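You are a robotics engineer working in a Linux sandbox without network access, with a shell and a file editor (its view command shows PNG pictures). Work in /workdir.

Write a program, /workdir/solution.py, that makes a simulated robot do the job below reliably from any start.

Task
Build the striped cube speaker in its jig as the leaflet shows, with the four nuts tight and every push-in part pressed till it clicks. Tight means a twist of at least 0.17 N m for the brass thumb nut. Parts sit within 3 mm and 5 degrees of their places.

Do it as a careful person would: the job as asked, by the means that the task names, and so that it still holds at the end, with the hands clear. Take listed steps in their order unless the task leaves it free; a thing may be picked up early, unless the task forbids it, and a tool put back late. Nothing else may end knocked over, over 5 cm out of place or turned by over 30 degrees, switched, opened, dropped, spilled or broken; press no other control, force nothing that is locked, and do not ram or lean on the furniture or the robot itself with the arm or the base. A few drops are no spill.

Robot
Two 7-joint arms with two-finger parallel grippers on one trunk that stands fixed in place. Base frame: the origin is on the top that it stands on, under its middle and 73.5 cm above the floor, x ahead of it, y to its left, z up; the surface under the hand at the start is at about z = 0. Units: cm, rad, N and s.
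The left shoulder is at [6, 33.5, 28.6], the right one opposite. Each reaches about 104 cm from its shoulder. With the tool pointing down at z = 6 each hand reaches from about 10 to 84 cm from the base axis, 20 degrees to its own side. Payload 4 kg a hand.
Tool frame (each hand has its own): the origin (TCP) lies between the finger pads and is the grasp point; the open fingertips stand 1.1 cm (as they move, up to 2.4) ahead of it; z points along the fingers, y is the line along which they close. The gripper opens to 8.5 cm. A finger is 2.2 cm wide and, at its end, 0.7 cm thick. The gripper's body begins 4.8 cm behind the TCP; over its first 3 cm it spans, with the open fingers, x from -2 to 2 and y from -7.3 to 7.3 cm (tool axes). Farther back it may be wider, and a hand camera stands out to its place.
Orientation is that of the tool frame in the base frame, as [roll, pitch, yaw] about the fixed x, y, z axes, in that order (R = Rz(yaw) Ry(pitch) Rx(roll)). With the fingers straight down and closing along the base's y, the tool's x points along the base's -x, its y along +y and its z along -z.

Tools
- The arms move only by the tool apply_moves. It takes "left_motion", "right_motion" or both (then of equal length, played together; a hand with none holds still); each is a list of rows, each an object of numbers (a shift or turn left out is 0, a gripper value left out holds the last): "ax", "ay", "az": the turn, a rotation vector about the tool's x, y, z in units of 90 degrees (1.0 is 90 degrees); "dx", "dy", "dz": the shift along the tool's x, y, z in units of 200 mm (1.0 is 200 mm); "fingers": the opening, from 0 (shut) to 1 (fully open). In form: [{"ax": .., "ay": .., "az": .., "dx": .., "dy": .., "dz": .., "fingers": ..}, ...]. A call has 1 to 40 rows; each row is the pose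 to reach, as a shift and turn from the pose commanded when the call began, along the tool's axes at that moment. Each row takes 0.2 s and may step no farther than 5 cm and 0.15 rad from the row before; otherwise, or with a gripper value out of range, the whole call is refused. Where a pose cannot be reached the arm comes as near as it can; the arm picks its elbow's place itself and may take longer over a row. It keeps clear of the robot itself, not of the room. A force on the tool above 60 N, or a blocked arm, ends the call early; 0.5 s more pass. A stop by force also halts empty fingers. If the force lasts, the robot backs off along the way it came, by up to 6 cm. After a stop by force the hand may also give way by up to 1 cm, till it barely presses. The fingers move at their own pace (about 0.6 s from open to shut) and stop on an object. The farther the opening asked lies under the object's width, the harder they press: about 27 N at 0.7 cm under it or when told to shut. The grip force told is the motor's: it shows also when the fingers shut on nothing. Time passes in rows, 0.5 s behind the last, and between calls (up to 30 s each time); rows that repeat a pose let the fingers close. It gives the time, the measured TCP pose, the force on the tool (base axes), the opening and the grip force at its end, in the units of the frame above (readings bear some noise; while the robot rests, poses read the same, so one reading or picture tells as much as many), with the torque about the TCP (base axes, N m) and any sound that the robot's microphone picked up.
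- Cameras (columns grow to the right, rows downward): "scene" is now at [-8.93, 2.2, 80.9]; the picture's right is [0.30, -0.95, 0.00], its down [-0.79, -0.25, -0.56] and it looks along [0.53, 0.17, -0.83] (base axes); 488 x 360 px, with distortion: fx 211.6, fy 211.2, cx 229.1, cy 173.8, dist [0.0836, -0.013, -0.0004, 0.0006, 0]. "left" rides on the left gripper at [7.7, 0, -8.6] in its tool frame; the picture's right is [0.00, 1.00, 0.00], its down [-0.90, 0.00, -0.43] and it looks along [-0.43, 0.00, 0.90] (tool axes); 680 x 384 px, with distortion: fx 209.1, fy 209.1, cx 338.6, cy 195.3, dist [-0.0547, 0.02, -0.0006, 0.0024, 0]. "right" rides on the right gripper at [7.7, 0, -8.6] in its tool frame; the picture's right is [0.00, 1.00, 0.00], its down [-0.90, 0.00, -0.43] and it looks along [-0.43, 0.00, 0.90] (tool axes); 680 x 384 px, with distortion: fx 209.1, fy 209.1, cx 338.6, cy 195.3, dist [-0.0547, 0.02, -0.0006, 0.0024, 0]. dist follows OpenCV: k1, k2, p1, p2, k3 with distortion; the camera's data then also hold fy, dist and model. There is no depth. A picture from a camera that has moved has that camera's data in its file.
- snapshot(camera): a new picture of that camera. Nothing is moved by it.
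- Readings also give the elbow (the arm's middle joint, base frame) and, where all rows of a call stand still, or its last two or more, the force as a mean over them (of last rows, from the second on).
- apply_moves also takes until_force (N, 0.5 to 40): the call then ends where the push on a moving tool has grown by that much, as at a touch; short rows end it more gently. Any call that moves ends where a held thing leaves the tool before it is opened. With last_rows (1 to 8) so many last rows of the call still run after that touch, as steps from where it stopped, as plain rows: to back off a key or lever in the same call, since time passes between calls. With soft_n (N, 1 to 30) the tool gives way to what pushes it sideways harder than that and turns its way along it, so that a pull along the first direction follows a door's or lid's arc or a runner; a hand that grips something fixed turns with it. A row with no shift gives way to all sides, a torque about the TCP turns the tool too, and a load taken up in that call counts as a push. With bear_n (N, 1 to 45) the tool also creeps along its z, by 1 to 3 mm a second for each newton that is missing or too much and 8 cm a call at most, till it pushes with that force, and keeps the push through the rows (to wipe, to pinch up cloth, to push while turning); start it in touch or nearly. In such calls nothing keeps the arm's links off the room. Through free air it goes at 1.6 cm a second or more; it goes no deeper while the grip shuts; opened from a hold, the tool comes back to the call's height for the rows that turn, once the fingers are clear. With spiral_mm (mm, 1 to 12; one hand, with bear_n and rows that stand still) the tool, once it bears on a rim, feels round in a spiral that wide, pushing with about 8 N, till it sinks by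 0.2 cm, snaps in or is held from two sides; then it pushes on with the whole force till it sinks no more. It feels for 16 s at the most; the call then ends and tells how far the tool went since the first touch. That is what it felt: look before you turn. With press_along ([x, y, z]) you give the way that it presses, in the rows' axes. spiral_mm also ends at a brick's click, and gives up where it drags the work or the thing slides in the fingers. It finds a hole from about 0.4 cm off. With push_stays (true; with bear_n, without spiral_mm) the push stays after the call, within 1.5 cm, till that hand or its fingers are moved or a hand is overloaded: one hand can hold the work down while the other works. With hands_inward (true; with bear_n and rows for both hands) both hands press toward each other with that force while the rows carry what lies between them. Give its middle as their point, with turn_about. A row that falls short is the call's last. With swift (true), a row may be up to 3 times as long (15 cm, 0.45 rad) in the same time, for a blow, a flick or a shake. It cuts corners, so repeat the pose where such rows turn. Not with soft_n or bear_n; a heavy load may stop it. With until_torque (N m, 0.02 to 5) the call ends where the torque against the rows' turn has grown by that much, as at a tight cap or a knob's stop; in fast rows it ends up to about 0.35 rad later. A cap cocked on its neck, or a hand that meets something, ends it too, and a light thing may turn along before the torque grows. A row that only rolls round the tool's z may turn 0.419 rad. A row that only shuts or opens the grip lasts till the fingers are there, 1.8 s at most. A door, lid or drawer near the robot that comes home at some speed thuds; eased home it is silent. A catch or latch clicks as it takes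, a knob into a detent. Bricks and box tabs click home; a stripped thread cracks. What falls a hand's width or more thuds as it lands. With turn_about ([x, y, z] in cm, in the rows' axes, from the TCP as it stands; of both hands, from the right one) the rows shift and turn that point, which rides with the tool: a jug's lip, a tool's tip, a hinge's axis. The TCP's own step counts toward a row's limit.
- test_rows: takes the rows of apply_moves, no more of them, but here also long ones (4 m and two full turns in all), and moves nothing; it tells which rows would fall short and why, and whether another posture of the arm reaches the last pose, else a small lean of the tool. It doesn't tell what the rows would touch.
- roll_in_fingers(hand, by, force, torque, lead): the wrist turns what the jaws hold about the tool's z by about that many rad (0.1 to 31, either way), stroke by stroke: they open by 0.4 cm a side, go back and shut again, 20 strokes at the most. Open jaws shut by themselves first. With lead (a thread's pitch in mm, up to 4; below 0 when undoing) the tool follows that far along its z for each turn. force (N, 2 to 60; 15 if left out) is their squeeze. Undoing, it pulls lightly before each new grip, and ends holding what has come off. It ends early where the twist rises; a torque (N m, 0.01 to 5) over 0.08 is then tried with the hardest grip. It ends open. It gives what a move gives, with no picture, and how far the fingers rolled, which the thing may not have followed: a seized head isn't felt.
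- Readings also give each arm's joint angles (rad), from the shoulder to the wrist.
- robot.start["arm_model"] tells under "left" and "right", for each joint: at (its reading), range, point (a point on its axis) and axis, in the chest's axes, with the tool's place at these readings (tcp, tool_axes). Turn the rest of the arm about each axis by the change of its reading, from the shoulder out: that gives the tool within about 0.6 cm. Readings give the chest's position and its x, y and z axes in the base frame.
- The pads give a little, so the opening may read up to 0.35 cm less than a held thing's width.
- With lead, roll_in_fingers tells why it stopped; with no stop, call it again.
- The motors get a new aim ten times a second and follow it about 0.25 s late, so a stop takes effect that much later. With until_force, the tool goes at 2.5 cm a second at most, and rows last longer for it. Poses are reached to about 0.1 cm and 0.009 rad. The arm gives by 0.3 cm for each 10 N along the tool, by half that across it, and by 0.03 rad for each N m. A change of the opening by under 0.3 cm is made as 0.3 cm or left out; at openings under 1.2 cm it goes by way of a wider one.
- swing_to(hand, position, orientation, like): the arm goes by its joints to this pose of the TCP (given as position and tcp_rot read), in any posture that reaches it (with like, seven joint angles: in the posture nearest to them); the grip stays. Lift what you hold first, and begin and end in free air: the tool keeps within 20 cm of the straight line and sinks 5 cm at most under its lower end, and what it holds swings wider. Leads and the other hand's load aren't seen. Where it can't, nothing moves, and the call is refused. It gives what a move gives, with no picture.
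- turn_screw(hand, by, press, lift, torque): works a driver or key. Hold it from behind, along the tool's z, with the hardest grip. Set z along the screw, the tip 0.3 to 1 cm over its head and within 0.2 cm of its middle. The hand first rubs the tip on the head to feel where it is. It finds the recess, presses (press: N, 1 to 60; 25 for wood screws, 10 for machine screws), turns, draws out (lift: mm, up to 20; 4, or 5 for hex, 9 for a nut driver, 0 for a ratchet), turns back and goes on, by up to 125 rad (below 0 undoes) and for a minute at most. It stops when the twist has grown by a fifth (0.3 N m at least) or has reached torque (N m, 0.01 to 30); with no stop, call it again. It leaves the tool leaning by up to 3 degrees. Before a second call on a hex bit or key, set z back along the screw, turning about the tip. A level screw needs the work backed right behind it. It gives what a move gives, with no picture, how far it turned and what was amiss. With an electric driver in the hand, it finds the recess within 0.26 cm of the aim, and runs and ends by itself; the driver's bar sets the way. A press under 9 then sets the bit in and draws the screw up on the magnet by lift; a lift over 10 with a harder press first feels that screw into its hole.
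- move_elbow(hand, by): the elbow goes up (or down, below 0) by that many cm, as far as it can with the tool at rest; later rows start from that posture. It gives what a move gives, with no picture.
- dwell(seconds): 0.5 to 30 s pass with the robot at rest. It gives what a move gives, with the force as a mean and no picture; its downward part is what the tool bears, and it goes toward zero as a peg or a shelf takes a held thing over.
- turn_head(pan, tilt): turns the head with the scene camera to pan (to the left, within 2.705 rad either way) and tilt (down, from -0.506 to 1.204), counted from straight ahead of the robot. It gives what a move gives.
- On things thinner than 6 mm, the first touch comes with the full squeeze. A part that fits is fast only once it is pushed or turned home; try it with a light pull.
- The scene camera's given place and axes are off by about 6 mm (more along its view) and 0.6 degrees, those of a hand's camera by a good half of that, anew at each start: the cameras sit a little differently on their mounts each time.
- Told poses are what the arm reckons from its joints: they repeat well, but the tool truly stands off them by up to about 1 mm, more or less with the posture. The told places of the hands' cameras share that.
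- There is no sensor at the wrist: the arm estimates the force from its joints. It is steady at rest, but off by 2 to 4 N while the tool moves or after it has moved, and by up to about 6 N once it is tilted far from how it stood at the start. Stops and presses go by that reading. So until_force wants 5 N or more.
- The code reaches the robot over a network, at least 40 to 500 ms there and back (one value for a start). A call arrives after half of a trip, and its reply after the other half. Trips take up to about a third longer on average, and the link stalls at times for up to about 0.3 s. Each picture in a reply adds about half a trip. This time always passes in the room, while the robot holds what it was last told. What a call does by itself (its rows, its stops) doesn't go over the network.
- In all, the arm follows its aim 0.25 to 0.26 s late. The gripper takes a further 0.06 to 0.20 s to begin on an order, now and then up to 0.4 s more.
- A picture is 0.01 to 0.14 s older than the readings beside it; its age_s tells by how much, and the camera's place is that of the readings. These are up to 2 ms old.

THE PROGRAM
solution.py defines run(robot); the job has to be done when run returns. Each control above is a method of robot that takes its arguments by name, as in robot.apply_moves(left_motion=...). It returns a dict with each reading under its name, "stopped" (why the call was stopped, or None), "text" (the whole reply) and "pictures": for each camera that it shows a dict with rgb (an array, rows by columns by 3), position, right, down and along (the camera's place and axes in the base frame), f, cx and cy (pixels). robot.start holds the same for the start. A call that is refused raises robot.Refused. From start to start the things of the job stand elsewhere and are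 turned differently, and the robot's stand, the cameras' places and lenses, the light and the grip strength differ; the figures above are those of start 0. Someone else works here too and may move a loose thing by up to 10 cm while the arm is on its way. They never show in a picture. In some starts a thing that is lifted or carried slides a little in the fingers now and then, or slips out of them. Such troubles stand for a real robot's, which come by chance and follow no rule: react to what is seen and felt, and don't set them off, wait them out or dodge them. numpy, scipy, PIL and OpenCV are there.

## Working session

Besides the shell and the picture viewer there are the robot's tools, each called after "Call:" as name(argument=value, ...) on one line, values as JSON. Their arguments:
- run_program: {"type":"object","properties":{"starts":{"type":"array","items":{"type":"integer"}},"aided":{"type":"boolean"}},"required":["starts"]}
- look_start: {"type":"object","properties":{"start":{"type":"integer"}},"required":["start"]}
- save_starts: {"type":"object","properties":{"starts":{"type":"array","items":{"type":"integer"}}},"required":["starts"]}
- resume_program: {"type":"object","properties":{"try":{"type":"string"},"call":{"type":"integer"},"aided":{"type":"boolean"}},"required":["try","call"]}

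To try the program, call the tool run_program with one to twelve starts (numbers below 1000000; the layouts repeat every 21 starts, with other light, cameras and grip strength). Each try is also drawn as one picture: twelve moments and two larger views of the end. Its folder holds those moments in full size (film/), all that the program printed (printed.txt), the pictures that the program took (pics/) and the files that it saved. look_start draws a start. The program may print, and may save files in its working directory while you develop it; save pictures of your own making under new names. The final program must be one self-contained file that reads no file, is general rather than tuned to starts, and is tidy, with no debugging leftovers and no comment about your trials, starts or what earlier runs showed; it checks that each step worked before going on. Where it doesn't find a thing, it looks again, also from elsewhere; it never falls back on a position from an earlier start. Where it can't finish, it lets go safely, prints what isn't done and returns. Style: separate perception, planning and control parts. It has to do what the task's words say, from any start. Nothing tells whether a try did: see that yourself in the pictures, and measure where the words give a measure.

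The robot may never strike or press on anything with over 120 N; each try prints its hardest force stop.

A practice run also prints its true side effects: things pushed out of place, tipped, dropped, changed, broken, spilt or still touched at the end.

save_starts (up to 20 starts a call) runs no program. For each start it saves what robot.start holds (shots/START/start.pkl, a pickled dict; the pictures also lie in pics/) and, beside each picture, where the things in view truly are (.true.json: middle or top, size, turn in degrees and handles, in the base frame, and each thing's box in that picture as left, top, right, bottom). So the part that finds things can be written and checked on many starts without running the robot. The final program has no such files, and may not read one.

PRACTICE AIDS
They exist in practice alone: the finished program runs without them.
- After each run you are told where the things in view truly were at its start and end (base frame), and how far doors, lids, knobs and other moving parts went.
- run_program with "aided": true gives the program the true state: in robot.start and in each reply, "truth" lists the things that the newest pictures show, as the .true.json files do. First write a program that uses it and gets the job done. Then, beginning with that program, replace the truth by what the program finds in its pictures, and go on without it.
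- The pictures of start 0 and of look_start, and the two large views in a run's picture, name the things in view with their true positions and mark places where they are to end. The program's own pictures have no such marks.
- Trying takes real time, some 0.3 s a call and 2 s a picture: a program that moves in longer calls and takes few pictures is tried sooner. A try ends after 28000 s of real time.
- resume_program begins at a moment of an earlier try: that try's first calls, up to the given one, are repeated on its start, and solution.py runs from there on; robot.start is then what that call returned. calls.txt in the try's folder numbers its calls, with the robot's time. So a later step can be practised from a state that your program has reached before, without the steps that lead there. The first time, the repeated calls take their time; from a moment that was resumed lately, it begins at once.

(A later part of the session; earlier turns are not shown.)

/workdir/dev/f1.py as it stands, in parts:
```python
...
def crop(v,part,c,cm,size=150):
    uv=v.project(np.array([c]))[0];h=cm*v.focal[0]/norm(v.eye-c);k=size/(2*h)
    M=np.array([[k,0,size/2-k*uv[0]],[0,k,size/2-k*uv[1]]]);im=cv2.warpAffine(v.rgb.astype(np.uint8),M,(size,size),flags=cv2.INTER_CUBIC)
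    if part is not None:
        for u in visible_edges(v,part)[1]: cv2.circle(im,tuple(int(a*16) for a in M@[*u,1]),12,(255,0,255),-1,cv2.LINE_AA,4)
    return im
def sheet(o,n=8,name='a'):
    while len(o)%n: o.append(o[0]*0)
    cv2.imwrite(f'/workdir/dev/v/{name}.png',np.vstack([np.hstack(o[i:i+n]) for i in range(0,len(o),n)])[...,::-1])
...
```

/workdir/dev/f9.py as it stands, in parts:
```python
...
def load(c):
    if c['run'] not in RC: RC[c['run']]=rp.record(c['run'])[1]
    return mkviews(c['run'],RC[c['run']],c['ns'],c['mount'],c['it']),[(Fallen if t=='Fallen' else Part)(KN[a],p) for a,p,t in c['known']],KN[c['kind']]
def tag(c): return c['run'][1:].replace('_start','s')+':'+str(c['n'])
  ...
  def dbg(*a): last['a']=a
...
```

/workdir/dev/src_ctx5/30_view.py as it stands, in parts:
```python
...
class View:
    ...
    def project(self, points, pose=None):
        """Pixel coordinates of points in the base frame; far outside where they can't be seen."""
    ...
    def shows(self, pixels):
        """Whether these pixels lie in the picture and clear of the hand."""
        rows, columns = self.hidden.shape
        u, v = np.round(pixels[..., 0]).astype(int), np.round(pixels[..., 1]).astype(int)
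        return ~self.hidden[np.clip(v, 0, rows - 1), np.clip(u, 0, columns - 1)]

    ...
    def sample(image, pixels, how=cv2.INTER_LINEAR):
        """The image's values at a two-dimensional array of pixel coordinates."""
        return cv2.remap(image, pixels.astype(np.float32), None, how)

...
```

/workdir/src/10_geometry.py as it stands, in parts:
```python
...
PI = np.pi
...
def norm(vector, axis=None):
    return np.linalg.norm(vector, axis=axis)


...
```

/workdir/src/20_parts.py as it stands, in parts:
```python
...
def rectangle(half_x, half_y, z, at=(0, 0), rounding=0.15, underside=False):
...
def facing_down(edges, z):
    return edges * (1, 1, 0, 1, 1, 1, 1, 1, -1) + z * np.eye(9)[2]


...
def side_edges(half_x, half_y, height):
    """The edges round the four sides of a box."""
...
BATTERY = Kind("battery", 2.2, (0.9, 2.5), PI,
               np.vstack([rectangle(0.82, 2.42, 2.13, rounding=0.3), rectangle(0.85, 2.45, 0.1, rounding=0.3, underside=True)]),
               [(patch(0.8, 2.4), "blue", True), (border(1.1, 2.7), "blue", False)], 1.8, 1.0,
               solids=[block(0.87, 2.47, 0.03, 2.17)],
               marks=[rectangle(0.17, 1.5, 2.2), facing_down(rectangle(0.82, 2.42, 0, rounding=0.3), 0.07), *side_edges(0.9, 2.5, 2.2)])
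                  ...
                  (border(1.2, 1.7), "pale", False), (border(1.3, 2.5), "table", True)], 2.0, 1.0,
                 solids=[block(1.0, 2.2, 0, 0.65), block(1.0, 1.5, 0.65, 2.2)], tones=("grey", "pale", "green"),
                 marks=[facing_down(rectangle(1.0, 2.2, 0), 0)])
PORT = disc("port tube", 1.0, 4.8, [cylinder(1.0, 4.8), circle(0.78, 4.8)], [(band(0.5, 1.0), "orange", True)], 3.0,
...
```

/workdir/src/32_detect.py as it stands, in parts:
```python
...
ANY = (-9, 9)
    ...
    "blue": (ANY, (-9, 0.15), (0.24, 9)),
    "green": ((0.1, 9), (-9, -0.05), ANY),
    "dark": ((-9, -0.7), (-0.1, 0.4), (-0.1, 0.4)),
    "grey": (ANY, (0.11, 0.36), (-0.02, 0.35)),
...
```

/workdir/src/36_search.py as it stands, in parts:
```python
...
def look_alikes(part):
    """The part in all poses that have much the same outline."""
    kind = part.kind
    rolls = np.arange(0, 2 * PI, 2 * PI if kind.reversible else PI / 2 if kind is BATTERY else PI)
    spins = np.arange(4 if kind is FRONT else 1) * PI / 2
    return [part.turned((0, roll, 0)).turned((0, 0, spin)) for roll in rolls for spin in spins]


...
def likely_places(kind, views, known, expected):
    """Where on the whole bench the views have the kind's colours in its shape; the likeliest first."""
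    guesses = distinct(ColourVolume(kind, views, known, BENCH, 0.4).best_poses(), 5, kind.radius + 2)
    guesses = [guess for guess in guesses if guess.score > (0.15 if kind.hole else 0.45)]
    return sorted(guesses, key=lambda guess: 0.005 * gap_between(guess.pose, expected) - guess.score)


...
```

```bash
cd /workdir && cat src/80_job.py; cat dev/hooks.py dev/e_cfg.py dev/e_drop.py dev/f8.py dev/f9.py dev/dv.py build.sh dev/G.sh
```

```text
# ======================================================================================
# The job: the leaflet's steps, one after another.
# ======================================================================================

ATTEMPTS = 8
PARKED = tool_pose((35, -35, 42), PI / 2), (0, -0.05, 0, 1.55, 0, 1.65, -1.5)
NUDGES = [(0, 0, 0)] + [(0.14 * np.cos(angle), 0.14 * np.sin(angle), 0) for angle in np.array([0, 3, 1, 4, 2, 5]) * PI / 3]
FREE_STROKES = 13  # a started nut runs about this far before it bears on the plate


class Builder(Handler):
    """Of the step in hand it keeps: the part once it has been left in the jig (placed), where that part
    was taken from (origin) or lost (lost_at), and how many sounds had been heard before (since)."""

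    def __init__(self, robot):
        super().__init__(robot, Scene())
        self.other_arm = Arm(robot, "right")
        self.placed = self.origin = self.lost_at = None
        self.since = 0

    def prepare(self):
        """Clears the right arm away and surveys the bench."""
        self.other_arm.rise(PARKED[0][2, 3] - self.other_arm.pose[2, 3], ROW_SHIFT)
        self.other_arm.swing(*PARKED)
        first = survey_viewpoints(0)[0]
        self.arm.swing(first, posture(first))
        views = self.survey()
        if not self.scene.calibrate(views):
            views += self.survey()
            if not self.scene.calibrate(views):
                raise Setback("the jig wasn't found")
        self.scene.discover(views)
        if any(map(self.scene.missing, KIT)):
            dbg('second survey', [k.name for k in KIT if self.scene.missing(k)])  #dbg
            self.scene.discover(self.survey())
        dbg('survey', [k.name for k in KIT if self.scene.missing(k)], (self.scene.camera.in_tool - CAMERA_IN_TOOL)[:3, 3], [(p.kind.name, p.pose[:2, 3].round(1).tolist()) for p in self.scene.built + self.scene.loose])  #dbg

    def find(self, kind):
        """The loose part of this kind that was lost or set down last, or else one that lies well within reach."""
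        scene = self.scene
        if scene.missing(kind) and (self.lost_at is not None or not scene.lying(kind)):
            self.search(kind, scene.host.pose if self.lost_at is None else self.lost_at)
        if not scene.lying(kind):
            raise Setback("it wasn't found")
        if self.lost_at is not None and not scene.missing(kind):
            return scene.lying(kind)[0]
        return min(scene.lying(kind), key=lambda part: max(0, abs(gap_between(part.pose, pose_of(SHOULDER)) - 48) - 18))

    def pick(self, part, grasp):
        self.origin = self.lost_at = part.pose
        self.take(part, grasp)

    def place(self, step):
        """Brings a part for this step into its seat, by way of the table if it can't be gripped for that as it lies."""
        scene = self.scene
        for _ in range(6):
            part, seat = self.find(step.kind), scene.seat(step)
            if has_dropped_in(part, seat, step.entry):
                self.placed = Part(part.kind, flat_pose(*part.pose[:2, 3], seat[2, 3], yaw_of(part.pose)))
                return scene.forget(part)
            transfer = None if isinstance(part, Fallen) else plan_transfer(part, seat, scene.obstacles(part))
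            if transfer:
                dbg('transfer', part.kind.name, part.pose[:2, 3], 'merit', transfer.merit, 'drop', transfer.goal[2, 3] - seat[2, 3], 'turn', yaw_of(transfer.goal), 'at', transfer.grasp[:3, 3])  #dbg
                self.pick(part, transfer.grasp)
                return self.insert(step, transfer.goal)
            part, staging = plan_clearing(scene, part, seat)
            if not staging:
                break
            dbg('staging', part.kind.name, part.pose[:3, 3], round(np.degrees(tilt_of(part.pose))), '->', staging.goal[:3, 3], round(np.degrees(tilt_of(staging.goal))), staging.merit)  #dbg
            self.pick(part, staging.grasp)
            self.put_down(staging.goal)
            self.lost_at = staging.goal
            if part.kind is not step.kind and scene.missing(part.kind):
                self.search(part.kind, staging.goal)
        scene.forget(*scene.lying(step.kind))
        raise Setback("no way to grip it was found")

    def insert(self, step, goal):
        """Brings the held part into its seat and leaves it there."""
        seat = self.scene.seat(step)
        if step.fixing == "screwed":
            goal = goal @ flat_pose(0, 0, 0, STROKE_YAW - yaw_and_lean(goal @ self.grasp)[0])
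        hover = shifted(goal, (seat[2, 3] + step.entry + 0.4 - goal[2, 3]) * UP)
        self.travel(shifted(hover, 0.4 * UP) @ self.grasp)
        self.line_up(hover)
        gap = self.lower_to(goal, beyond=0.0 if step.kind.hole else 0.3)
        dbg('  lowered', step.kind.name, gap, self.arm.sounds[-1:])  #dbg
        if step.kind.hole:
            self.thread_on_rods(goal, hover, gap)
        elif step.fixing == "screwed":
            self.start_nut(goal, gap > step.entry - 0.08)
        else:
            self.push_in(step, goal, gap > step.entry - 0.12)

    def thread_on_rods(self, goal, hover, gap):
        for nudge in NUDGES:
            if gap < 0.4:
                self.placed = self.let_go()
                return
            self.arm.move_straight(shifted(hover, nudge) @ self.grasp, row_shift=SLOW)
            self.line_up(shifted(hover, nudge))
            gap = self.lower_to(goal)
            dbg('  nudged', nudge, gap)  #dbg
        raise Setback("it caught on the rods")

    def start_nut(self, goal, on_rim):
        if on_rim:
            self.arm.bear_down(8, spiral_mm=2.5)
            dbg('  spiral', self.height_over(goal), self.arm.reply['stopped'])  #dbg
        start = self.held_pose
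        self.arm.bear_down(6, [start @ flat_pose(0, 0, 0, -turn) @ self.grasp for turn in np.linspace(0, STROKE, 21)])
        dbg('  started', self.height_over(goal), self.arm.reply['stopped'], truth_of(Part(NUT, self.held_pose)))  #dbg
        self.placed = Part(NUT, flat_pose(*self.release(0.8).pose[:2, 3], goal[2, 3]))

    def push_in(self, step, goal, on_rim):
        force = 20 if step.fixing == "pushed" else 8
        if on_rim and not self.clicked:
            self.arm.bear_down(force, spiral_mm=3)
            dbg('  spiral', self.height_over(goal), self.arm.reply['stopped'], self.arm.sounds[-1:])  #dbg
            if self.height_over(goal) > max(step.entry - 0.1, 0.45) and not self.clicked:
                raise Setback("it didn't find its way into its seat")
        elif step.fixing == "pushed" and not self.clicked:
            self.arm.bear_down(force)
            dbg('  bear', self.height_over(goal), self.arm.sounds[-1:])  #dbg
        self.placed = Part(self.let_go().kind, goal)

    @property
    def clicked(self):
        return self.arm.heard(CLICKS, self.since)

    def make_fast(self, step):
        """True if the placed part has clicked home or has been felt to be tight."""
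        if step.fixing == "screwed":
            return self.tighten(self.placed, FREE_STROKES)
        return step.fixing == "pushed" and (self.clicked or self.press_on(self.placed))

    def inspect(self, step, aside):
        """Looks at the jig; gives the placed part as it is seen there, or None."""
        scene, kind, seat = self.scene, step.kind, self.scene.seat(step)
        views = self.look_from(viewpoints_round(scene.host.pose, aside))
        level = flat_pose(*(self.placed.pose if kind.hole else seat)[:2, 3], seat[2, 3], yaw_of(self.placed.pose))
        seen = refit(Part(kind, level), views, FREE if kind.radius > 2.7 else UPRIGHT)
        dbg('inspect', kind.name, (seen.pose - seat)[:3, 3], tilt_of(seen.pose), 'agree', agreement(seen, views), colour_share(seen, views), truth_of(seen))  #dbg
        if kind.hole:
            self.placed = refit(Part(kind, level), views, LYING)
            quarters = round((yaw_of(level) - yaw_of(seat)) / (PI / 2))
            for part in (self.placed, seen):
                part.pose = part.pose @ flat_pose(0, 0, 0, -quarters * PI / 2)
        else:
            scene.host.pose = refit(scene.host, views, LYING, (2, 1.5)).pose
        return seen if is_shown(seen, views, 0.4) and colour_share(seen, views) > 0.25 else None

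    def attempt(self, step):
        """Takes the step as far as it is still to be done, and checks it."""
        if self.placed and not self.inspect(step, 0):
            self.placed, self.lost_at = None, self.scene.seat(step)
        if not self.placed:
            self.place(step)
        fast = self.make_fast(step)
        for aside in (0, 3):
            seen = self.inspect(step, aside)
            seated = seen is not None and is_seated(seen, self.scene.seat(step))
            if fast or seated and step.fixing == "laid":
                return self.scene.add_built(self.placed)
            if seen and not aside and step.fixing == "laid":
                self.press_on(seen, [10])
        if not seen:
            raise Setback("it isn't seen in its place")
        if not seated and step.fixing != "screwed":
            self.placed = None
            self.scene.loose.insert(0, seen)
            raise Setback("it doesn't sit right")
        raise Setback("it didn't click" if step.fixing == "pushed" else "it didn't get tight")

    def recover(self, step=None):
        """Leaves the hand empty and in free air."""
        if self.held and self.arm.grips(self.held_width):
            self.arm.rise(1.5)
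            return self.put_down(self.origin)
        if self.held:
            kind, self.lost_at = self.held.kind, self.release(PICK_SLACK).pose
            if step and kind is step.kind and gap_between(self.lost_at, self.scene.seat(step)) < 0.5:
                self.placed = Part(kind, flat_pose(*self.lost_at[:2, 3], self.scene.seat(step)[2, 3], yaw_of(self.lost_at)))
        elif self.arm.squeezing:
            self.arm.set_fingers(self.arm.opening + PICK_SLACK)
        self.arm.draw_back(2.5)

    def persist(self, action, step=None):
        """Tries an action again and again, putting things right in between; raises the last setback."""
        for attempt in range(ATTEMPTS):
            try:
                if attempt:
                    self.recover(step)
                return action()
            except Setback as setback:
                dbg('SETBACK', step and step.kind.name, setback)  #dbg
                if attempt == ATTEMPTS - 1:
                    raise

    def press_sprung_parts(self, since):
        """If a pushed part was heard to spring out, presses on them in turn till one clicks home."""
        pushed = [step.kind for step in LEAFLET if step.fixing == "pushed"]
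        if self.arm.heard(POPS, since):
            any(self.press_on(part, (15, 25, 32)) for part in self.scene.built[::-1] if part.kind in pushed)

    def go_round_nuts(self):
        """Each nut that is tightened eases the others, so all are tried once more."""
        for nut in self.scene.built:
            if nut.kind is NUT and not self.tighten(nut, 0):
                raise Setback("a nut didn't get tight")

    def carry_out(self, step):
        self.placed, self.origin, self.lost_at, self.since = None, None, None, len(self.arm.sounds)
        self.persist(lambda: self.attempt(step), step)
        self.persist(lambda: self.press_sprung_parts(self.since))
        if step.kind is NUT and not self.scene.unbuilt(NUT):
            self.persist(self.go_round_nuts)

    def stand_clear(self):
        if self.held or self.arm.squeezing:
            self.recover()
        self.travel(viewpoint(40, 26, 30, -PI / 2))


def run(robot):
    builder, done = Builder(robot), 0
    try:
        builder.persist(builder.prepare)
        for step in LEAFLET:
            builder.carry_out(step)
            done += 1
    except Setback as setback:
        print(f"Stopped at the {LEAFLET[done].kind.name}: {setback}.")
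        print("Not done:", ", ".join(step.kind.name for step in LEAFLET[done:]))
    try:
        builder.persist(builder.stand_clear)
    except Setback as setback:
        print(f"The hand couldn't be drawn clear: {setback}.")
# ---- development hooks (stripped from the final program) ----
import pickle as _pk, traceback as _tb
_LOG = {'f': None, 't': 0, 'n': 0, 'truth': [], 'rec': []}
_NM={'driver board':'birch driver board','front plate':'walnut front plate','battery':'battery pack','amplifier':'amplifier module','cone driver':'white cone driver','thumb nut':'brass thumb nut','tweeter':'copper dome tweeter','knob':'aluminium knob','button':'power button','grille':'round grille'}
def _fmt(a):
    if isinstance(a, np.ndarray): return str(np.round(a, 2).tolist())
    if isinstance(a, float): return f'{a:.3f}'
    return str(a)
def dbg(*a):
    if _LOG['f']: _LOG['f'].write(f"{_LOG['n']:4d} {_LOG['t']:6.0f} " + ' '.join(map(_fmt, a)) + '\n'); _LOG['f'].flush()
def truth_of(part):
    c = apply(part.pose, [0, 0, {'front plate': 1.0, 'tweeter': .9}.get(part.kind.name, part.kind.height / 2)])
    T = [t for t in _LOG['truth'] if t['name'] == _NM.get(part.kind.name, part.kind.name)]
    if not T: return ''
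    t = min(T, key=lambda t: norm(c - t['centre']))
    return f"TRUTH-est {np.round(t['centre'] - c, 2).tolist()} yaw {t['yaw']} tilt {t['tilt']}"
class _Spy:
    def __init__(s, r): s.r = r; s.start = r.start; s.Refused = r.Refused
    def __getattr__(s, n):
        def f(**k):
            try: r = getattr(s.r, n)(**k)
            except s.r.Refused as e:
                _LOG['rec'].append((n, k, str(e))); dbg('   # REFUSED', n, e); raise
            _LOG['n'] += 1; _LOG['t'] = r.get('time', _LOG['t'])
            if r.get('truth'):
                _LOG['truth'] = r['truth']
                for t in r['truth']:
                    K = _LOG.setdefault('known', {}).setdefault(t['name'], [])
                    d = min((np.array(t['centre']) - c for c in K), key=norm, default=None)
                    if d is None or norm(d) > .12:
                        K.append(np.array(t['centre']))
                        if d is not None and _LOG['n'] > 27 and t['centre'][2] < 3 and norm(np.array(t['centre'][:2]) - _LOG.get('p', [0, 0])[:2]) > (7 if 'ring' in t['name'] or 'board' in t['name'] or 'plate' in t['name'] else 1) or t['tilt'] > 10: dbg('MOVED', t['name'], t['centre'], d, 'tilt', t['tilt'])
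            if 'left_position' in r: _LOG['p'] = r['left_position']
            q = dict(r); q['pictures'] = {c: {a: b for a, b in p.items() if a != 'rgb'} for c, p in (r.get('pictures') or {}).items()}
            _LOG['rec'].append((n, k, q))
            if n != 'snapshot' and 'left_position' in r:
                o = {a: (len(b) if a.endswith('motion') else b) for a, b in k.items() if a not in ('press_along', 'like', 'hand', 'position', 'orientation')}
                dbg('   #', n[:5], *[f'{a[:7]}={b}' for a, b in o.items()], r['left_position'], 'w', r['left_opening'], 'F', r['left_contact_force'], 'T', r['left_torque'][2], 'q', np.array(r['left_joint angles']), r.get('heard') or '', (r['stopped'] or '')[:130])
            return r
        return f
_run = run
def run(robot):
    global print
    _LOG.update(f=open('log.txt', 'w'), rec=[('start', {}, {k: v for k, v in robot.start.items() if k != 'pictures'})], n=0)
    import builtins
    print = lambda *a: (dbg('PRINT', *a), builtins.print(*[str(x)[:150] for x in a]))
    try: _run(_Spy(robot))
    except Exception: dbg(_tb.format_exc()); builtins.print(_tb.format_exc()[-500:])
    finally: _pk.dump(_LOG['rec'], open('rec.pkl', 'wb'))
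DROP_ATTEMPTS, DROP_MIN_Z, DROP_LAST = 4, 3.0, 10
DROP_CHANCE = lambda i, step: 0.8
# dev: lets go of parts at a random moment of their way to the jig
ATTEMPTS = DROP_ATTEMPTS
_drop = {'armed': False, 'rng': None, 'left': 0}
_travel, _insert, _tighten = Handler.travel, Builder.insert, Handler.tighten
def _state(self, kind, near):
    T = [t for t in _LOG['truth'] if t['name'] == _NM.get(kind.name, kind.name)]
    T.sort(key=lambda t: norm(np.array(t['centre'][:2]) - near[:2, 3]))
    return [(t['centre'], 'tilt', t['tilt']) for t in T[:2]]
def travel(self, goal, opening=None):
    if not (_drop['armed'] and self.held): return _travel(self, goal, opening)
    _drop['armed'] = False
    outline = self.held.kind.outline[::3]
    load = apply(inverse(self.grasp), np.vstack([outline, outline + self.held.kind.height * UP]))
    poses = [p for way in route(self.arm.pose, goal, self.arm.opening, self.scene.obstacles(), load) for p in sample_way(way)] + [goal] * 4
    lo = next((i for i, p in enumerate(poses) if (p @ inverse(self.grasp))[2, 3] > DROP_MIN_Z), 0)
    k = int(_drop['rng'].integers(lo, len(poses) - 3))
    first = max(0, k - 8)
    self.arm.play(poses[:first])
    start = poses[first - 1] if first else self.arm.pose
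    rows = [row_for(inverse(start) @ p, self.held_width + 1.2 if first + i >= k - 1 else None) for i, p in enumerate(poses[first:k + 3])]
    self.arm.call('apply_moves', left_motion=rows)
    self.arm.set_fingers(0)
    at = poses[k] @ inverse(self.grasp)
    v = (poses[k + 1] - poses[k])[:3, 3] * 5
    for _ in range(2): self.look()
    dbg('DROP', self.held.kind.name, 'row', k, len(poses), 'at', at[:3, 3], 'v', v, 'jig', self.scene.host.pose[:3, 3], _state(self, self.held.kind, at))
    _drop['last'] = self.held.kind, at
    self.check_hold()
Handler.travel = travel
def insert(self, step, goal):
    if _drop['left'] > 0: _drop['left'] -= 1; _drop['armed'] = True
    return _insert(self, step, goal)
Builder.insert = insert
_look_from = Handler.look_from
def look_from(self, viewpoints, **k):
    views = _look_from(self, viewpoints, **k)
    if _drop.get('last'):
        kind, at = _drop.pop('last'); dbg('LANDED', kind.name, at[:3, 3], _state(self, kind, at))
    return views
Handler.look_from = look_from
def run(robot):
    rng = _drop['rng'] = np.random.default_rng(int(abs(np.sum(robot.start['pictures']['scene']['rgb'][::7, ::7].astype(int)))))
    builder = Builder(robot); builder.persist(builder.prepare); failed = []
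    for i, step in enumerate(LEAFLET):
        _drop['left'] = int(rng.random() < DROP_CHANCE(i, step))
        dbg('STEP', i, step.kind.name, _drop['left'])
        try: builder.carry_out(step)
        except Setback as s:
            dbg('FAILED', step.kind.name, s); failed.append(step.kind.name)
            if step.kind.hole: break
            try:
                if builder.held or builder.arm.squeezing: builder.recover()
            except Setback: break
            KIT[step.kind] -= 1
        if i >= DROP_LAST: break
    print('failed', failed)
    builder.persist(builder.stand_clear)
"""f8.py run...: caches every make_out / likely_places call of a run (pictures, known parts, truth)"""
import rp,pickle,sys,types,numpy as np,cv2
for run in sys.argv[1:]:
    out=[];L=open(f'/workdir/runs/{run}/log.txt').read().splitlines();ev=[int(l.split()[0]) for l in L if 'made out' in l or "wasn't found" in l]
    if not ev: continue
    mod=types.ModuleType('sol');sys.modules['sol']=mod;G=mod.__dict__
    exec(compile(open(f'/workdir/runs/{run}/solution.py').read(),'sol','exec'),G);G['print']=lambda *a:None
    V=G['View'];vi=V.__init__
    def init(s,*a): vi(s,*a);s.n=G['_LOG']['n'];s.truth=G['_LOG']['truth']
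    V.__init__=init
    def spy(name):
        f=G[name]
        def g(a,views,known,expected,*r):
            k=getattr(a,'kind',a);nm=G['_NM'].get(k.name,k.name)
            out.append(dict(what=name,run=run,n=G['_LOG']['n'],kind=k.name,guess=getattr(a,'pose',None),ns=[v.n for v in views],known=[(p.kind.name,p.pose.copy(),type(p).__name__) for p in known],mount=views[0].camera.mount,it=views[0].camera.in_tool,T=[t for t in views[-1].truth if t['name']==nm],lost=expected))
            return f(a,views,known,expected,*r)
        G[name]=g
    spy('make_out');spy('likely_places');fk=rp.Fake(run,ev[-1]+1);fk.G=G;fk.start['pictures']={'scene':{'rgb':cv2.imread(f'/workdir/runs/{run}/pics/000_scene.png')[...,::-1]}}
    try: G['_run'](fk)
    except rp.Stop: pass
    except Exception as e: print('EXC',repr(e))
    pickle.dump(out,open(f'mo_{run}.pkl','wb'));print(run,len(out),fk.i,flush=True)
"""f9.py kinds [run:n ...]: make_out again on cached cases"""
from f1 import *
C=[c for f in sorted(glob.glob('mo_*.pkl')) for c in pickle.load(open(f,'rb'))];RC={}
def load(c):
    if c['run'] not in RC: RC[c['run']]=rp.record(c['run'])[1]
    return mkviews(c['run'],RC[c['run']],c['ns'],c['mount'],c['it']),[(Fallen if t=='Fallen' else Part)(KN[a],p) for a,p,t in c['known']],KN[c['kind']]
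def tag(c): return c['run'][1:].replace('_start','s')+':'+str(c['n'])
if __name__=='__main__':
  o=[];last={}
  def dbg(*a): last['a']=a
  for c in C:
    if c['what']!='make_out' or not any(c['kind'].startswith(a) or a==tag(c) for a in sys.argv[1:]): continue
    V,K,k=load(c);b=make_out(Fallen(k,c['guess']),V,K,c['lost']);a=last['a'];T=min(c['T'],key=lambda t:norm(a[2]-t['centre']),default=None)
    print(tag(c),k.name[:6],'OK ' if b else 'no ',f'tilt {a[4]} fill {a[6]:.2f} ev {a[8]:.0f} agr {a[10]:.2f}',T and ((a[2]-T['centre']).round(1),T['tilt']),flush=True)
    if b: o+=[crop(v,b if len(o)%8<4 or 1 else None,b.centre,k.radius+k.height/4+1) for v in (V*4)[:4]]+[crop(v,None,b.centre,k.radius+k.height/4+1) for v in (V*4)[:4]]
  if o: sheet(o)
import glob,pickle,sys,time
for f in sorted(glob.glob('/workdir/src/*.py')): exec(compile(open(f).read(),f,'exec'))
np.set_printoptions(suppress=True,linewidth=200,precision=2)
def sv(s): return pickle.load(open(glob.glob(f'/workdir/runs/01[23]_start{s}/sv.pkl')[0],'rb'))
def views(s):
    S=sv(s);cam=Camera();T={}
    for v in S:
        for t in v['truth']: T[(t['name'],tuple(t['centre']))]=t
    V=[View(cam,v['pic'],None,v['w']) for v in S[:10]]
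    for v in V: v.reading=v.tool
    return cam,V,list(T.values())
def save(n,im,k=1):
    im=np.clip(im,0,255).astype(np.uint8)
    if k!=1: im=cv2.resize(im,None,fx=k,fy=k,interpolation=cv2.INTER_CUBIC)
    cv2.imwrite(f'/workdir/dev/v/{n}.png',im[...,::-1] if im.ndim==3 else im)
def dbg(*a): pass
def truth_of(p): return ""
#!/bin/bash
# build.sh [final|extra.py]
cd /workdir
python - "$@" <<'PY'
import glob,sys
s='\n\n'.join(open(f).read() for f in sorted(glob.glob('src/*.py')))
if sys.argv[1:]==['final']: s=''.join(l for l in s.splitlines(True) if not l.rstrip().endswith('#dbg'))
else: s+=''.join('\n\n'+open(f).read() for f in sys.argv[1:])+'\n\n'+open('dev/hooks.py').read()
compile(s,'solution.py','exec');open('solution.py','w').write(s);print(len(s.splitlines()),'lines')
PY
#!/bin/bash
# G.sh run pattern [from to]
grep -E '^ *[0-9]+ +[0-9]+ ' /workdir/runs/$1/log.txt | awk -v a=${3:-0} -v b=${4:-99999} '$1>=a && $1<=b' | grep -E -- "$2" | sed 's/, /,/g; s/TRUTH-est/T/; s/stopped in row//; s/(left hand)//; s/the force on the tool changed.*/FORCE/; s/left_mo=//; s/  */ /g; s/; the commanded pose.*//' | { if [ -z "$Q" ]; then sed 's/ q \[[^]]*\]//'; else cat; fi; } | cut -c1-${W:-170}
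```

```bash
cd /workdir && cat dev/f1.py dev/rp.py dev/t6.py; ls runs | tr '\n' ' '; df -h /workdir | tail -1
```

```text
"""f1.py run [kinds]: make_out on the tip experiment's close views"""
from dv import *
import rp
KN={k.name:k for k in KIT}
def mkviews(run,rec,ns,mount,it):
    cam=Camera();cam.mount=mount;cam.in_tool=it;V=[];w=8.5
    for n,name,k,r in rec:
        if isinstance(r,str): continue
        w=r.get('left_opening',w) if name!='snapshot' else w
        if name=='snapshot' and n in ns: V.append(View(cam,rp.picture(run,n,r),np.eye(4),w))
    return V
def crop(v,part,c,cm,size=150):
    uv=v.project(np.array([c]))[0];h=cm*v.focal[0]/norm(v.eye-c);k=size/(2*h)
    M=np.array([[k,0,size/2-k*uv[0]],[0,k,size/2-k*uv[1]]]);im=cv2.warpAffine(v.rgb.astype(np.uint8),M,(size,size),flags=cv2.INTER_CUBIC)
    if part is not None:
        for u in visible_edges(v,part)[1]: cv2.circle(im,tuple(int(a*16) for a in M@[*u,1]),12,(255,0,255),-1,cv2.LINE_AA,4)
    return im
def sheet(o,n=8,name='a'):
    while len(o)%n: o.append(o[0]*0)
    cv2.imwrite(f'/workdir/dev/v/{name}.png',np.vstack([np.hstack(o[i:i+n]) for i in range(0,len(o),n)])[...,::-1])
if __name__=='__main__':
  o=[]
  for run in sys.argv[1].split(','):
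    rec=rp.record(run)[1]
    for n,name,pose,T,known,mount,it,cnt in pickle.load(open(f'/workdir/runs/{run}/tip.pkl','rb')):
        if sys.argv[2:] and not any(name.startswith(a) for a in sys.argv[2:]): continue
        V=mkviews(run,rec,[x[0] for x in rec if x[1]=='snapshot' and x[0]<=n][-cnt:],mount,it)
        K=[(Fallen if f else Part)(KN[a],p) for a,p,f in known];g=Fallen(KN[name],pose);t0=time.time()
        R=make_out(Fallen(g.kind,shifted(pose_of(g.centre,(1,2,.5))@pose_of(-g.kind.middle),(.3,.3,0))),V,K);b=R[0];ang=lambda a,b:np.degrees(np.arccos(np.clip(a.pose[:3,2]@b.pose[:3,2],-1,1)))
        r=next((q for q in R if (min(ang(q,b),180-ang(q,b)) if b.kind.reversible else ang(q,b))>25),None)
        print(n,name[:7],f'tilt {np.degrees(tilt_of(b.pose)):.0f}/{T[0]["tilt"] if T else round(np.degrees(tilt_of(pose)))} ang {ang(b,g):.0f}',(b.centre-T[0]['centre']).round(1) if T else '',f'low {b.hull[:,2].min():.2f} sc {b.score:.0f}',r and f'rival {r.score:.0f} @{ang(r,b):.0f}',f'agr {agreement(b,V):.2f} {time.time()-t0:.0f}s',flush=True)
        o+=[crop(v,b,b.centre,b.kind.radius+b.kind.height/4+.6) for v in (V+V)[:4]]
  sheet(o)
"""replay(run, upto): runs the try's own solution.py against its recorded replies; returns module globals + builder"""
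import pickle,glob,cv2,numpy as np,sys,os,gc
class Stop(BaseException): pass
def record(run):
    rec=pickle.load(open(f'/workdir/runs/{run}/rec.pkl','rb'));n=0;out=[]
    for name,k,r in rec[1:]:
        if not isinstance(r,str): n+=1
        out.append((n,name,k,r))
    F=sorted(glob.glob(f'/workdir/runs/{run}/pics/*_left.png'),key=lambda a:int(os.path.basename(a).split('_')[0]))[1:]
    for f,o in zip(F,[o for o in out if o[1]=='snapshot']): o[3]['file']=f
    return rec[0][2],out
def picture(run,n,r):
    p=dict(r['pictures']['left']);p['rgb']=cv2.imread(r['file'])[...,::-1].copy();return p
class Fake:
    class Refused(Exception): pass
    def __init__(s,run,upto): s.run=run;s.start,s.rec=record(run);s.i=0;s.upto=upto
    def __getattr__(s,name):
        def f(**k):
            if s.i>=len(s.rec) or s.rec[s.i][0]>s.upto: raise Stop()
            n,nm,kk,r=s.rec[s.i];s.i+=1
            if nm!=name: print('DIVERGED at',n,nm,name);raise Stop()
            if isinstance(r,str): raise s.Refused(r)
            r=dict(r)
            if name=='snapshot': r['pictures']={'left':picture(s.run,n,r)}
            s.G['_LOG']['n']=n
            if r.get('truth'): s.G['_LOG']['truth']=r['truth']
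            return r
        return f
def replay(run,upto=10**9,src=None,quiet=True):
    G={'__name__':'sol'};import types;m=types.ModuleType('sol');sys.modules['sol']=m;G=m.__dict__
    exec(compile(open(src or f'/workdir/runs/{run}/solution.py').read(),'sol','exec'),G)
    if quiet: G['print']=lambda *a:None
    else: G['_LOG']['f']=sys.stdout
    fk=Fake(run,upto);fk.G=G;keep=[];B=G['Builder'];init=B.__init__
    def spy(s,*a): keep.append(s);init(s,*a)
    B.__init__=spy
    try: G['_run'](fk)
    except Stop: pass
    except Exception as e: print('EXC',repr(e))
    return m,keep[0]
"""crops round a world point: t6.py run:x,y,z:call,call ... -> dev/v/a.png"""
import sys,cv2,numpy as np,rp
def crop(run,rec,n,p,cm=5.0,size=240):
    r=[x for x in rec if x[0]==n][0][3];c=r['pictures']['left'];im=cv2.imread(r['file'])
    R=np.array([c['right'],c['down'],c['along']]);l=R@(np.array(p)-c['position'])
    K=np.array([[c['f'],0,c['cx']],[0,c['fy'],c['cy']],[0,0,1.]])
    uv=cv2.projectPoints(l[None],np.zeros(3),np.zeros(3),K,np.array(c['dist']))[0].ravel()
    h=cm*c['f']/l[2];k=size/(2*h)
    return cv2.warpAffine(im,np.array([[k,0,size/2-k*uv[0]],[0,k,size/2-k*uv[1]]]),(size,size),flags=cv2.INTER_CUBIC)
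if __name__=='__main__':
    o=[];R={}
    for a in sys.argv[1:]:
        run,p,ns,*cm=a.split(':');rec=R.setdefault(run,rp.record(run)[1])
        o+=[crop(run,rec,int(n),[float(x) for x in p.split(',')],*map(float,cm)) for n in ns.split(',')]
    while len(o)%5: o.append(o[0]*0)
    cv2.imwrite('/workdir/dev/v/a.png',np.vstack([np.hstack(o[i:i+5]) for i in range(0,len(o),5)]))
002_start1 003_start0 004_start0 005_start0 006_start0 007_start0 008_start0 009_start0 010_start0 011_start0 012_start0 012_start1 012_start2 012_start3 012_start4 012_start5 012_start6 012_start7 012_start8 012_start9 013_start10 013_start11 013_start12 013_start13 013_start14 013_start15 013_start16 013_start17 013_start18 013_start19 014_start0 014_start1 014_start3 015_start0 015_start1 015_start3 016_start10 016_start12 016_start13 016_start17 016_start5 016_start7 017_start23 017_start25 017_start27 017_start28 017_start29 017_start38 018_start0 018_start10 018_start13 018_start3 019_start3 020_start12 020_start3 021_start1 021_start5 021_start7 /dev/vda        252G  3.7G   78G   5% /
```

```bash
cd /workdir/dev && python - <<'E'
s=open('f9.py').read()
s=s.replace("  def dbg(*a): last['a']=a\n","  import dv;dv.dbg=lambda *a:last.update(a=a)\n")
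open('f9.py','w').write(s)
E
time python f9.py ampl; cd ..; W=200 dev/G.sh 021_start7 'STEP|DROP|LANDED|made out|SETBACK|FAILED|staging|transfer|inspect' 0 200
```

```text
21s1:62 amplif OK  tilt 0 fill 0.69 ev 88 agr 0.76 (array([ 0.1, -0.1,  0. ]), 0)
21s7:62 amplif OK  tilt 0 fill 0.54 ev 66 agr 0.65 (array([ 0.2, -0. , -0.3]), 45)
21s7:88 amplif OK  tilt 168 fill 0.48 ev 34 agr 0.53 (array([-0. , -0.1,  0.2]), 90)
21s7:141 amplif no  tilt 90 fill 0.19 ev 2 agr 0.48 (array([  1.3, -29.4,  -0.1]), 180)
21s7:151 amplif no  tilt 129 fill 0.18 ev -15 agr 0.38 (array([-31.6, -23.1,  16.5]), 180)
21s7:162 amplif no  tilt 29 fill 0.28 ev -16 agr 0.40 (array([ 28.3, -28.3,   8.4]), 180)
21s7:172 amplif no  tilt 132 fill 0.28 ev -6 agr 0.40 (array([ 37.2, -30.3,   5.9]), 180)
21s7:213 amplif no  tilt 0 fill 0.22 ev -0 agr 0.45 (array([-14.2, -23.9,   1.6]), 180)
21s7:223 amplif no  tilt 97 fill 0.30 ev -10 agr 0.39 (array([ 14. , -30.3,   7.7]), 180)
21s7:233 amplif no  tilt 163 fill 0.27 ev 5 agr 0.47 (array([ -2.1, -30.6,  16.7]), 180)
21s7:243 amplif no  tilt 85 fill 0.39 ev -27 agr 0.35 (array([-45.1,   3.8,  11.4]), 180)
 29 76 STEP 0 amplifier 1
 29 76 transfer amplifier [38.59,22.5] merit 0.336 drop 0.000 turn 0.001 at [0.0,0.0,4.13]
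 42 110 DROP amplifier row 11 21 at [54.41,11.98,14.4] v [0.0,0.0,-6.24] jig [57.01,11.98,0.0] [([49.4,11.9,1.4],'tilt',45)]
 42 110 SETBACK amplifier it slipped out of the fingers
 48 125 LANDED amplifier [54.41,11.98,14.4] [([49.4,11.9,1.4],'tilt',45)]
 48 125 inspect amplifier [0.14,0.01,0.19] 0.001 agree 0.523 0.000 T [-5.15,-0.09,-0.89] yaw 177.0 tilt 45
 62 160 made out amplifier [49.6,11.88,1.1] tilt 0 fill 0.536 ev 65.543 agree 0.652 T [-0.2,0.02,0.3] yaw 177.0 tilt 45
 62 160 transfer amplifier [49.6,11.88] merit 0.355 drop 0.000 turn -0.000 at [0.0,0.0,4.13]
 71 183 SETBACK amplifier the fingers didn't close on it
 88 222 made out amplifier [49.65,11.69,1.15] tilt 168 fill 0.484 ev 33.522 agree 0.529 T [0.05,0.11,-0.15] yaw 1.0 tilt 90
 88 222 staging amplifier [49.87,11.68,2.23] 168 -> [59.51,33.88,1.77] 112 0.652
 141 357 made out amplifier [60.73,4.21,1.0] tilt 90 fill 0.186 ev 1.832 agree 0.479 T [-1.33,29.39,0.1] yaw 61.0 tilt 180
 151 386 made out amplifier [27.81,10.54,17.64] tilt 129 fill 0.177 ev -14.648 agree 0.379 T [31.59,23.06,-16.54] yaw 61.0 tilt 180
 162 419 made out amplifier [87.73,5.32,9.52] tilt 29 fill 0.284 ev -16.006 agree 0.400 T [-28.33,28.28,-8.42] yaw 61.0 tilt 180
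 172 450 made out amplifier [96.55,3.29,6.98] tilt 132 fill 0.276 ev -6.443 agree 0.402 T [-37.15,30.31,-5.88] yaw 61.0 tilt 180
 172 450 SETBACK amplifier it wasn't found
real	0m35.197s
user	0m34.616s
sys	0m0.292s
```

View /workdir/dev/v/a.png

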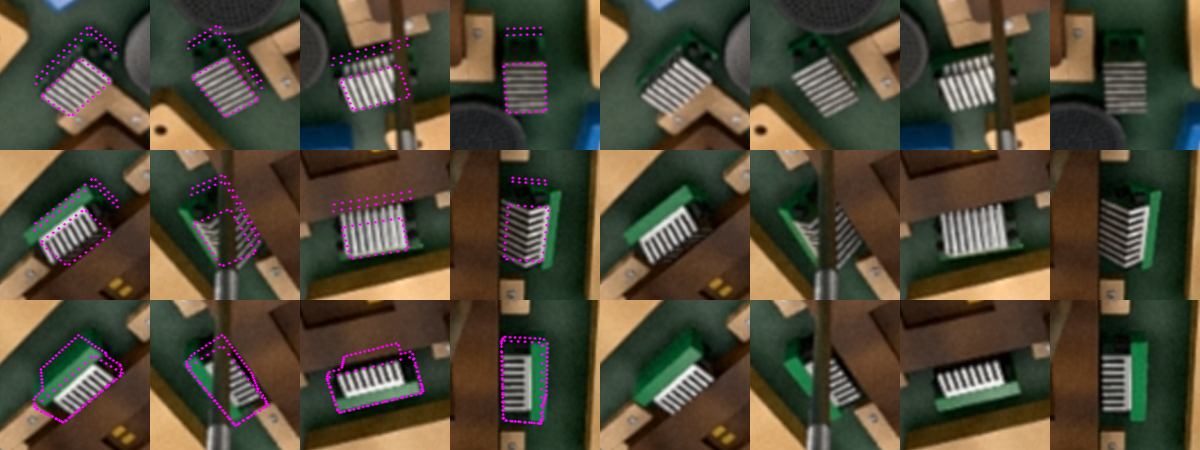

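```bash
cd /workdir/dev && cat > g1.py <<'E'
from f9 import *
o=[]
for c in C:
    if c['kind']=='amplifier' and c['what']=='likely_places':
        V,K,k=load(c);T=c['T'];print(tag(c),len(V),[(t['centre'],t['tilt']) for t in T],c['lost'][:3,3])
        if c['n']>100 and c['n']<140:
          for v in V:
            p=np.array([59.4,33.6,2.2]);uv=v.project(p[None])
            if v.shows(uv)[0]:
                print('  ',v.sample(v.tone,uv[None])[0,0],v.sample(v.rgb,uv[None])[0,0],v.camera.table_colour)
                o.append(crop(v,None,p,4))
sheet(o[:16])
E
python g1.py
```

```text
21s1:53 2 [([47.8, 18.8, 1.1], 0)] [54.43 11.96  1.  ]
21s7:53 2 [([49.4, 11.9, 1.4], 45)] [54.42 11.98  1.  ]
21s7:79 2 [([49.7, 11.8, 1.0], 90)] [49.6  11.88 -0.  ]
21s7:106 2 [([59.4, 33.6, 1.1], 180)] [59.51 33.88  1.77]
   [-0.2  -1.08 -0.39] [ 33.11 143.05  80.18] [4.54 4.73 4.58]
   [ 0.16 -0.33 -0.17] [ 83.11 146.21 104.28] [4.54 4.73 4.58]
21s7:131 13 [([59.4, 33.6, 1.1], 180)] [59.51 33.88  1.77]
   [-0.2  -1.08 -0.39] [ 33.11 143.05  80.18] [4.58 4.8  4.64]
   [ 0.16 -0.33 -0.17] [ 83.11 146.21 104.28] [4.58 4.8  4.64]
   [ 0.37 -0.18 -0.12] [102.09 151.71 113.47] [4.58 4.8  4.64]
   [ 0.06 -0.6  -0.27] [ 66.31 158.26 100.51] [4.58 4.8  4.64]
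   [-0.19 -0.71 -0.31] [ 40.22 113.31  68.01] [4.58 4.8  4.64]
   [-0.33 -1.07 -0.39] [ 22.59 107.11  57.54] [4.58 4.8  4.64]
   [-0.24 -1.46 -0.39] [ 18.31 139.44  75.93] [4.58 4.8  4.64]
   [-0.4  -1.56 -0.41] [ 17.66 150.78  81.19] [4.58 4.8  4.64]
   [-0.35 -1.56 -0.4 ] [ 16.88 148.06  80.28] [4.58 4.8  4.64]
   [-0.06 -0.67 -0.31] [ 55.78 148.04  89.14] [4.58 4.8  4.64]
21s7:178 2 [([59.4, 33.6, 1.1], 180)] [59.51 33.88  1.77]
21s7:203 13 [([59.4, 33.6, 1.1], 180)] [59.51 33.88  1.77]
```

View /workdir/dev/v/a.png

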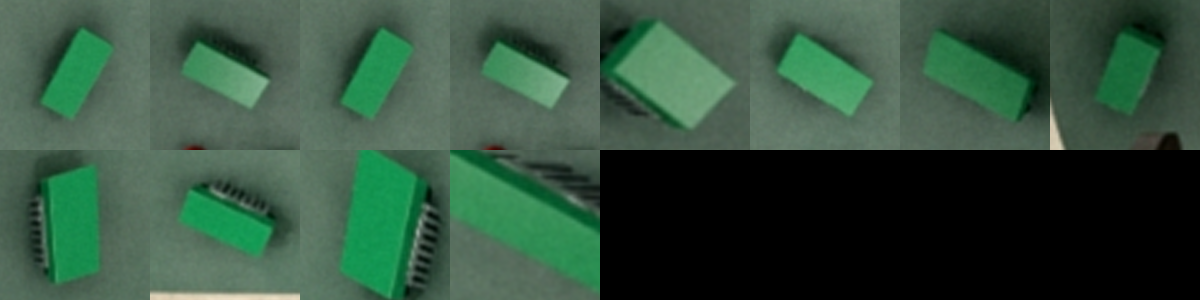

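```bash
cd /workdir && python - <<'E'
import re
def sub(f,a,b):
    s=open(f).read();assert s.count(a)==1,(f,a,s.count(a));open(f,'w').write(s.replace(a,b))
sub('src/32_detect.py','''    "green": ((0.1, 9), (-9, -0.05), ANY),
''','''    "green": (ANY, (-9, -0.4), ANY),
    "pale green": ((0.05, 9), (-9, -0.12), ANY),
''')
sub('src/36_search.py','PI / 2 if kind is BATTERY else PI)','PI / 2 if kind.period == PI else PI)')
sub('src/20_parts.py','''tones=("grey", "pale", "green"),
                 marks=[facing_down(rectangle(1.0, 2.2, 0), 0)])''','''
                 tones=("grey", "pale", "dark", "green", "pale green"),
                 marks=[facing_down(rectangle(1.0, 2.2, 0), 0), *side_edges(1.07, 2.27, 0.65)])''')
E
sed -i 's/0.65, 2.2)\], $/0.65, 2.2)],/' src/20_parts.py; cd dev; python f9.py 21s1:62 21s7:62 21s7:88
```

```text
21s1:62 amplif OK  tilt 0 fill 0.73 ev 96 agr 0.74 (array([ 0.1, -0.1,  0. ]), 0)
21s7:62 amplif OK  tilt 42 fill 0.59 ev 105 agr 0.77 (array([ 0.1, -0. ,  0.1]), 45)
21s7:88 amplif OK  tilt 90 fill 0.62 ev 79 agr 0.59 (array([ 0., -0.,  0.]), 90)
```

View /workdir/dev/v/a.png

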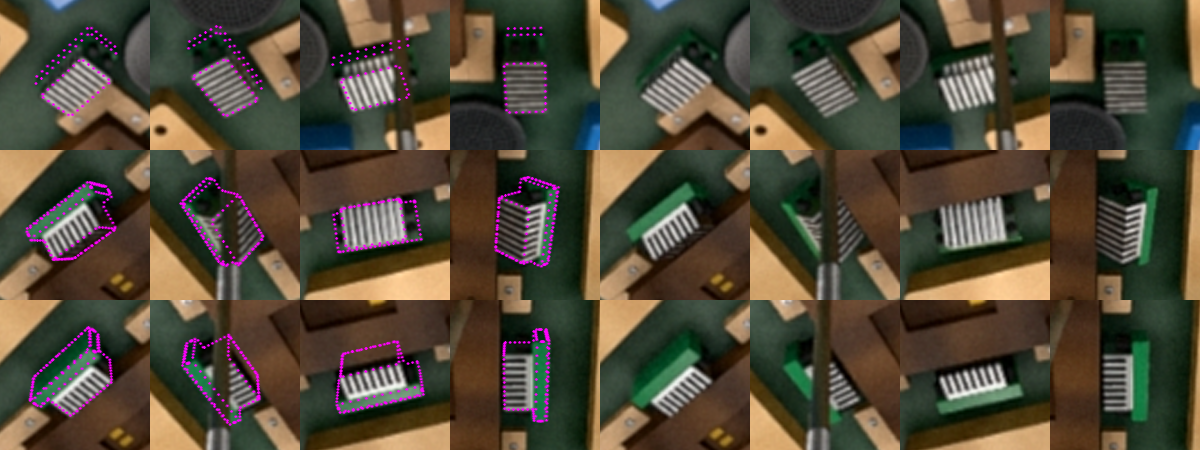

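```bash
cd /workdir/dev && cat > g2.py <<'E'
"""g2.py kinds: likely_places on cached cases"""
from f9 import *
for c in C:
    if c['what']=='likely_places' and any(c['kind'].startswith(a) or a=='all' for a in sys.argv[1:]):
        V,K,k=load(c);G=likely_places(k,V,K,c['lost']);T=c['T']
        print(tag(c),k.name[:6],len(V),[(round(float(min([norm(g.centre-t['centre']) for t in T] or [-1])),1),round(float(g.score),2)) for g in G],[t['tilt'] for t in T],flush=True)
E
python g2.py ampl; python f9.py batt felt port cone | cut -c1-120
```

```text
21s1:53 amplif 2 [(0.3, 0.79), (5.3, 0.68), (17.3, 0.65), (16.5, 0.63), (21.3, 0.6)] [0]
21s7:53 amplif 2 [(0.7, 0.75), (10.7, 0.72), (15.1, 0.66)] [45]
21s7:79 amplif 2 [(0.4, 0.84), (11.3, 0.68), (13.6, 0.63), (15.6, 0.58)] [90]
21s7:106 amplif 2 [(0.5, 0.81)] [180]
21s7:131 amplif 13 [(0.4, 0.74), (28.2, 0.63), (42.3, 0.61), (47.9, 0.63), (52.7, 0.65)] [180]
21s7:178 amplif 2 [(0.4, 0.81)] [180]
21s7:203 amplif 13 [(0.6, 0.72), (31.8, 0.61), (33.1, 0.57), (36.2, 0.59), (50.6, 0.61)] [180]
21s1:172 port t OK  tilt 90 fill 0.92 ev 135 agr 0.80 (array([ 0. , -0. ,  0.1]), 90)
21s1:196 port t OK  tilt 90 fill 0.93 ev 182 agr 0.75 (array([ 0. , -0.1,  0.1]), 90)
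21s1:221 port t OK  tilt 90 fill 0.94 ev 169 agr 0.77 (array([-0. ,  0. ,  0.1]), 90)
21s1:245 port t OK  tilt 90 fill 0.94 ev 181 agr 0.80 (array([-0. , -0. ,  0.1]), 90)
21s1:271 port t OK  tilt 0 fill 0.90 ev 190 agr 0.96 (array([ 0., -0.,  0.]), 180)
21s5:150 batter OK  tilt 29 fill 0.90 ev 168 agr 0.78 (array([-0. ,  0.1,  0.1]), 29)
21s5:195 felt d no  tilt 90 fill 0.23 ev -30 agr 0.37 (array([  6.8, -20.8,  -0.6]), 0)
21s5:206 felt d no  tilt 1 fill 0.36 ev -51 agr 0.26 (array([-16.3,  15.5,   6.1]), 0)
21s5:244 felt d no  tilt 90 fill 0.39 ev -13 agr 0.42 (array([-13.6, -19.2,  15.7]), 0)
21s5:254 felt d OK  tilt 39 fill 0.63 ev 29 agr 0.52 (array([ 22.3, -11.3,   0.9]), 0)
21s5:276 felt d OK  tilt 12 fill 0.62 ev 30 agr 0.52 (array([ 21.9, -11.9,   1.4]), 0)
21s5:312 port t OK  tilt 90 fill 0.74 ev 145 agr 0.81 (array([0.1, 0.1, 0.1]), 90)
21s5:337 port t OK  tilt 90 fill 0.93 ev 163 agr 0.76 (array([0. , 0. , 0.1]), 90)
21s5:361 port t OK  tilt 90 fill 0.93 ev 171 agr 0.77 (array([-0. ,  0. ,  0.1]), 90)
21s5:391 port t OK  tilt 180 fill 0.88 ev 172 agr 0.86 (array([0.1, 0. , 0. ]), 178)
21s7:272 batter OK  tilt 90 fill 0.91 ev 194 agr 0.76 (array([ 0.,  0., -0.]), 90)
21s7:302 batter OK  tilt 91 fill 0.85 ev 145 agr 0.71 (array([-0.,  0., -0.]), 90)
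21s7:352 felt d OK  tilt 65 fill 0.81 ev 123 agr 0.87 (array([0. , 0. , 0.1]), 65)
21s7:403 port t OK  tilt 69 fill 0.82 ev 111 agr 0.75 (array([ 0.1, -0.1,  0. ]), 110)
21s7:435 port t OK  tilt 70 fill 0.83 ev 148 agr 0.78 (array([ 0. , -0.1,  0.1]), 110)
21s7:467 port t OK  tilt 70 fill 0.83 ev 152 agr 0.78 (array([0.1, 0. , 0.1]), 110)
21s7:495 port t OK  tilt 90 fill 0.93 ev 177 agr 0.80 (array([ 0.5, -0.5, -0.8]), 68)
```

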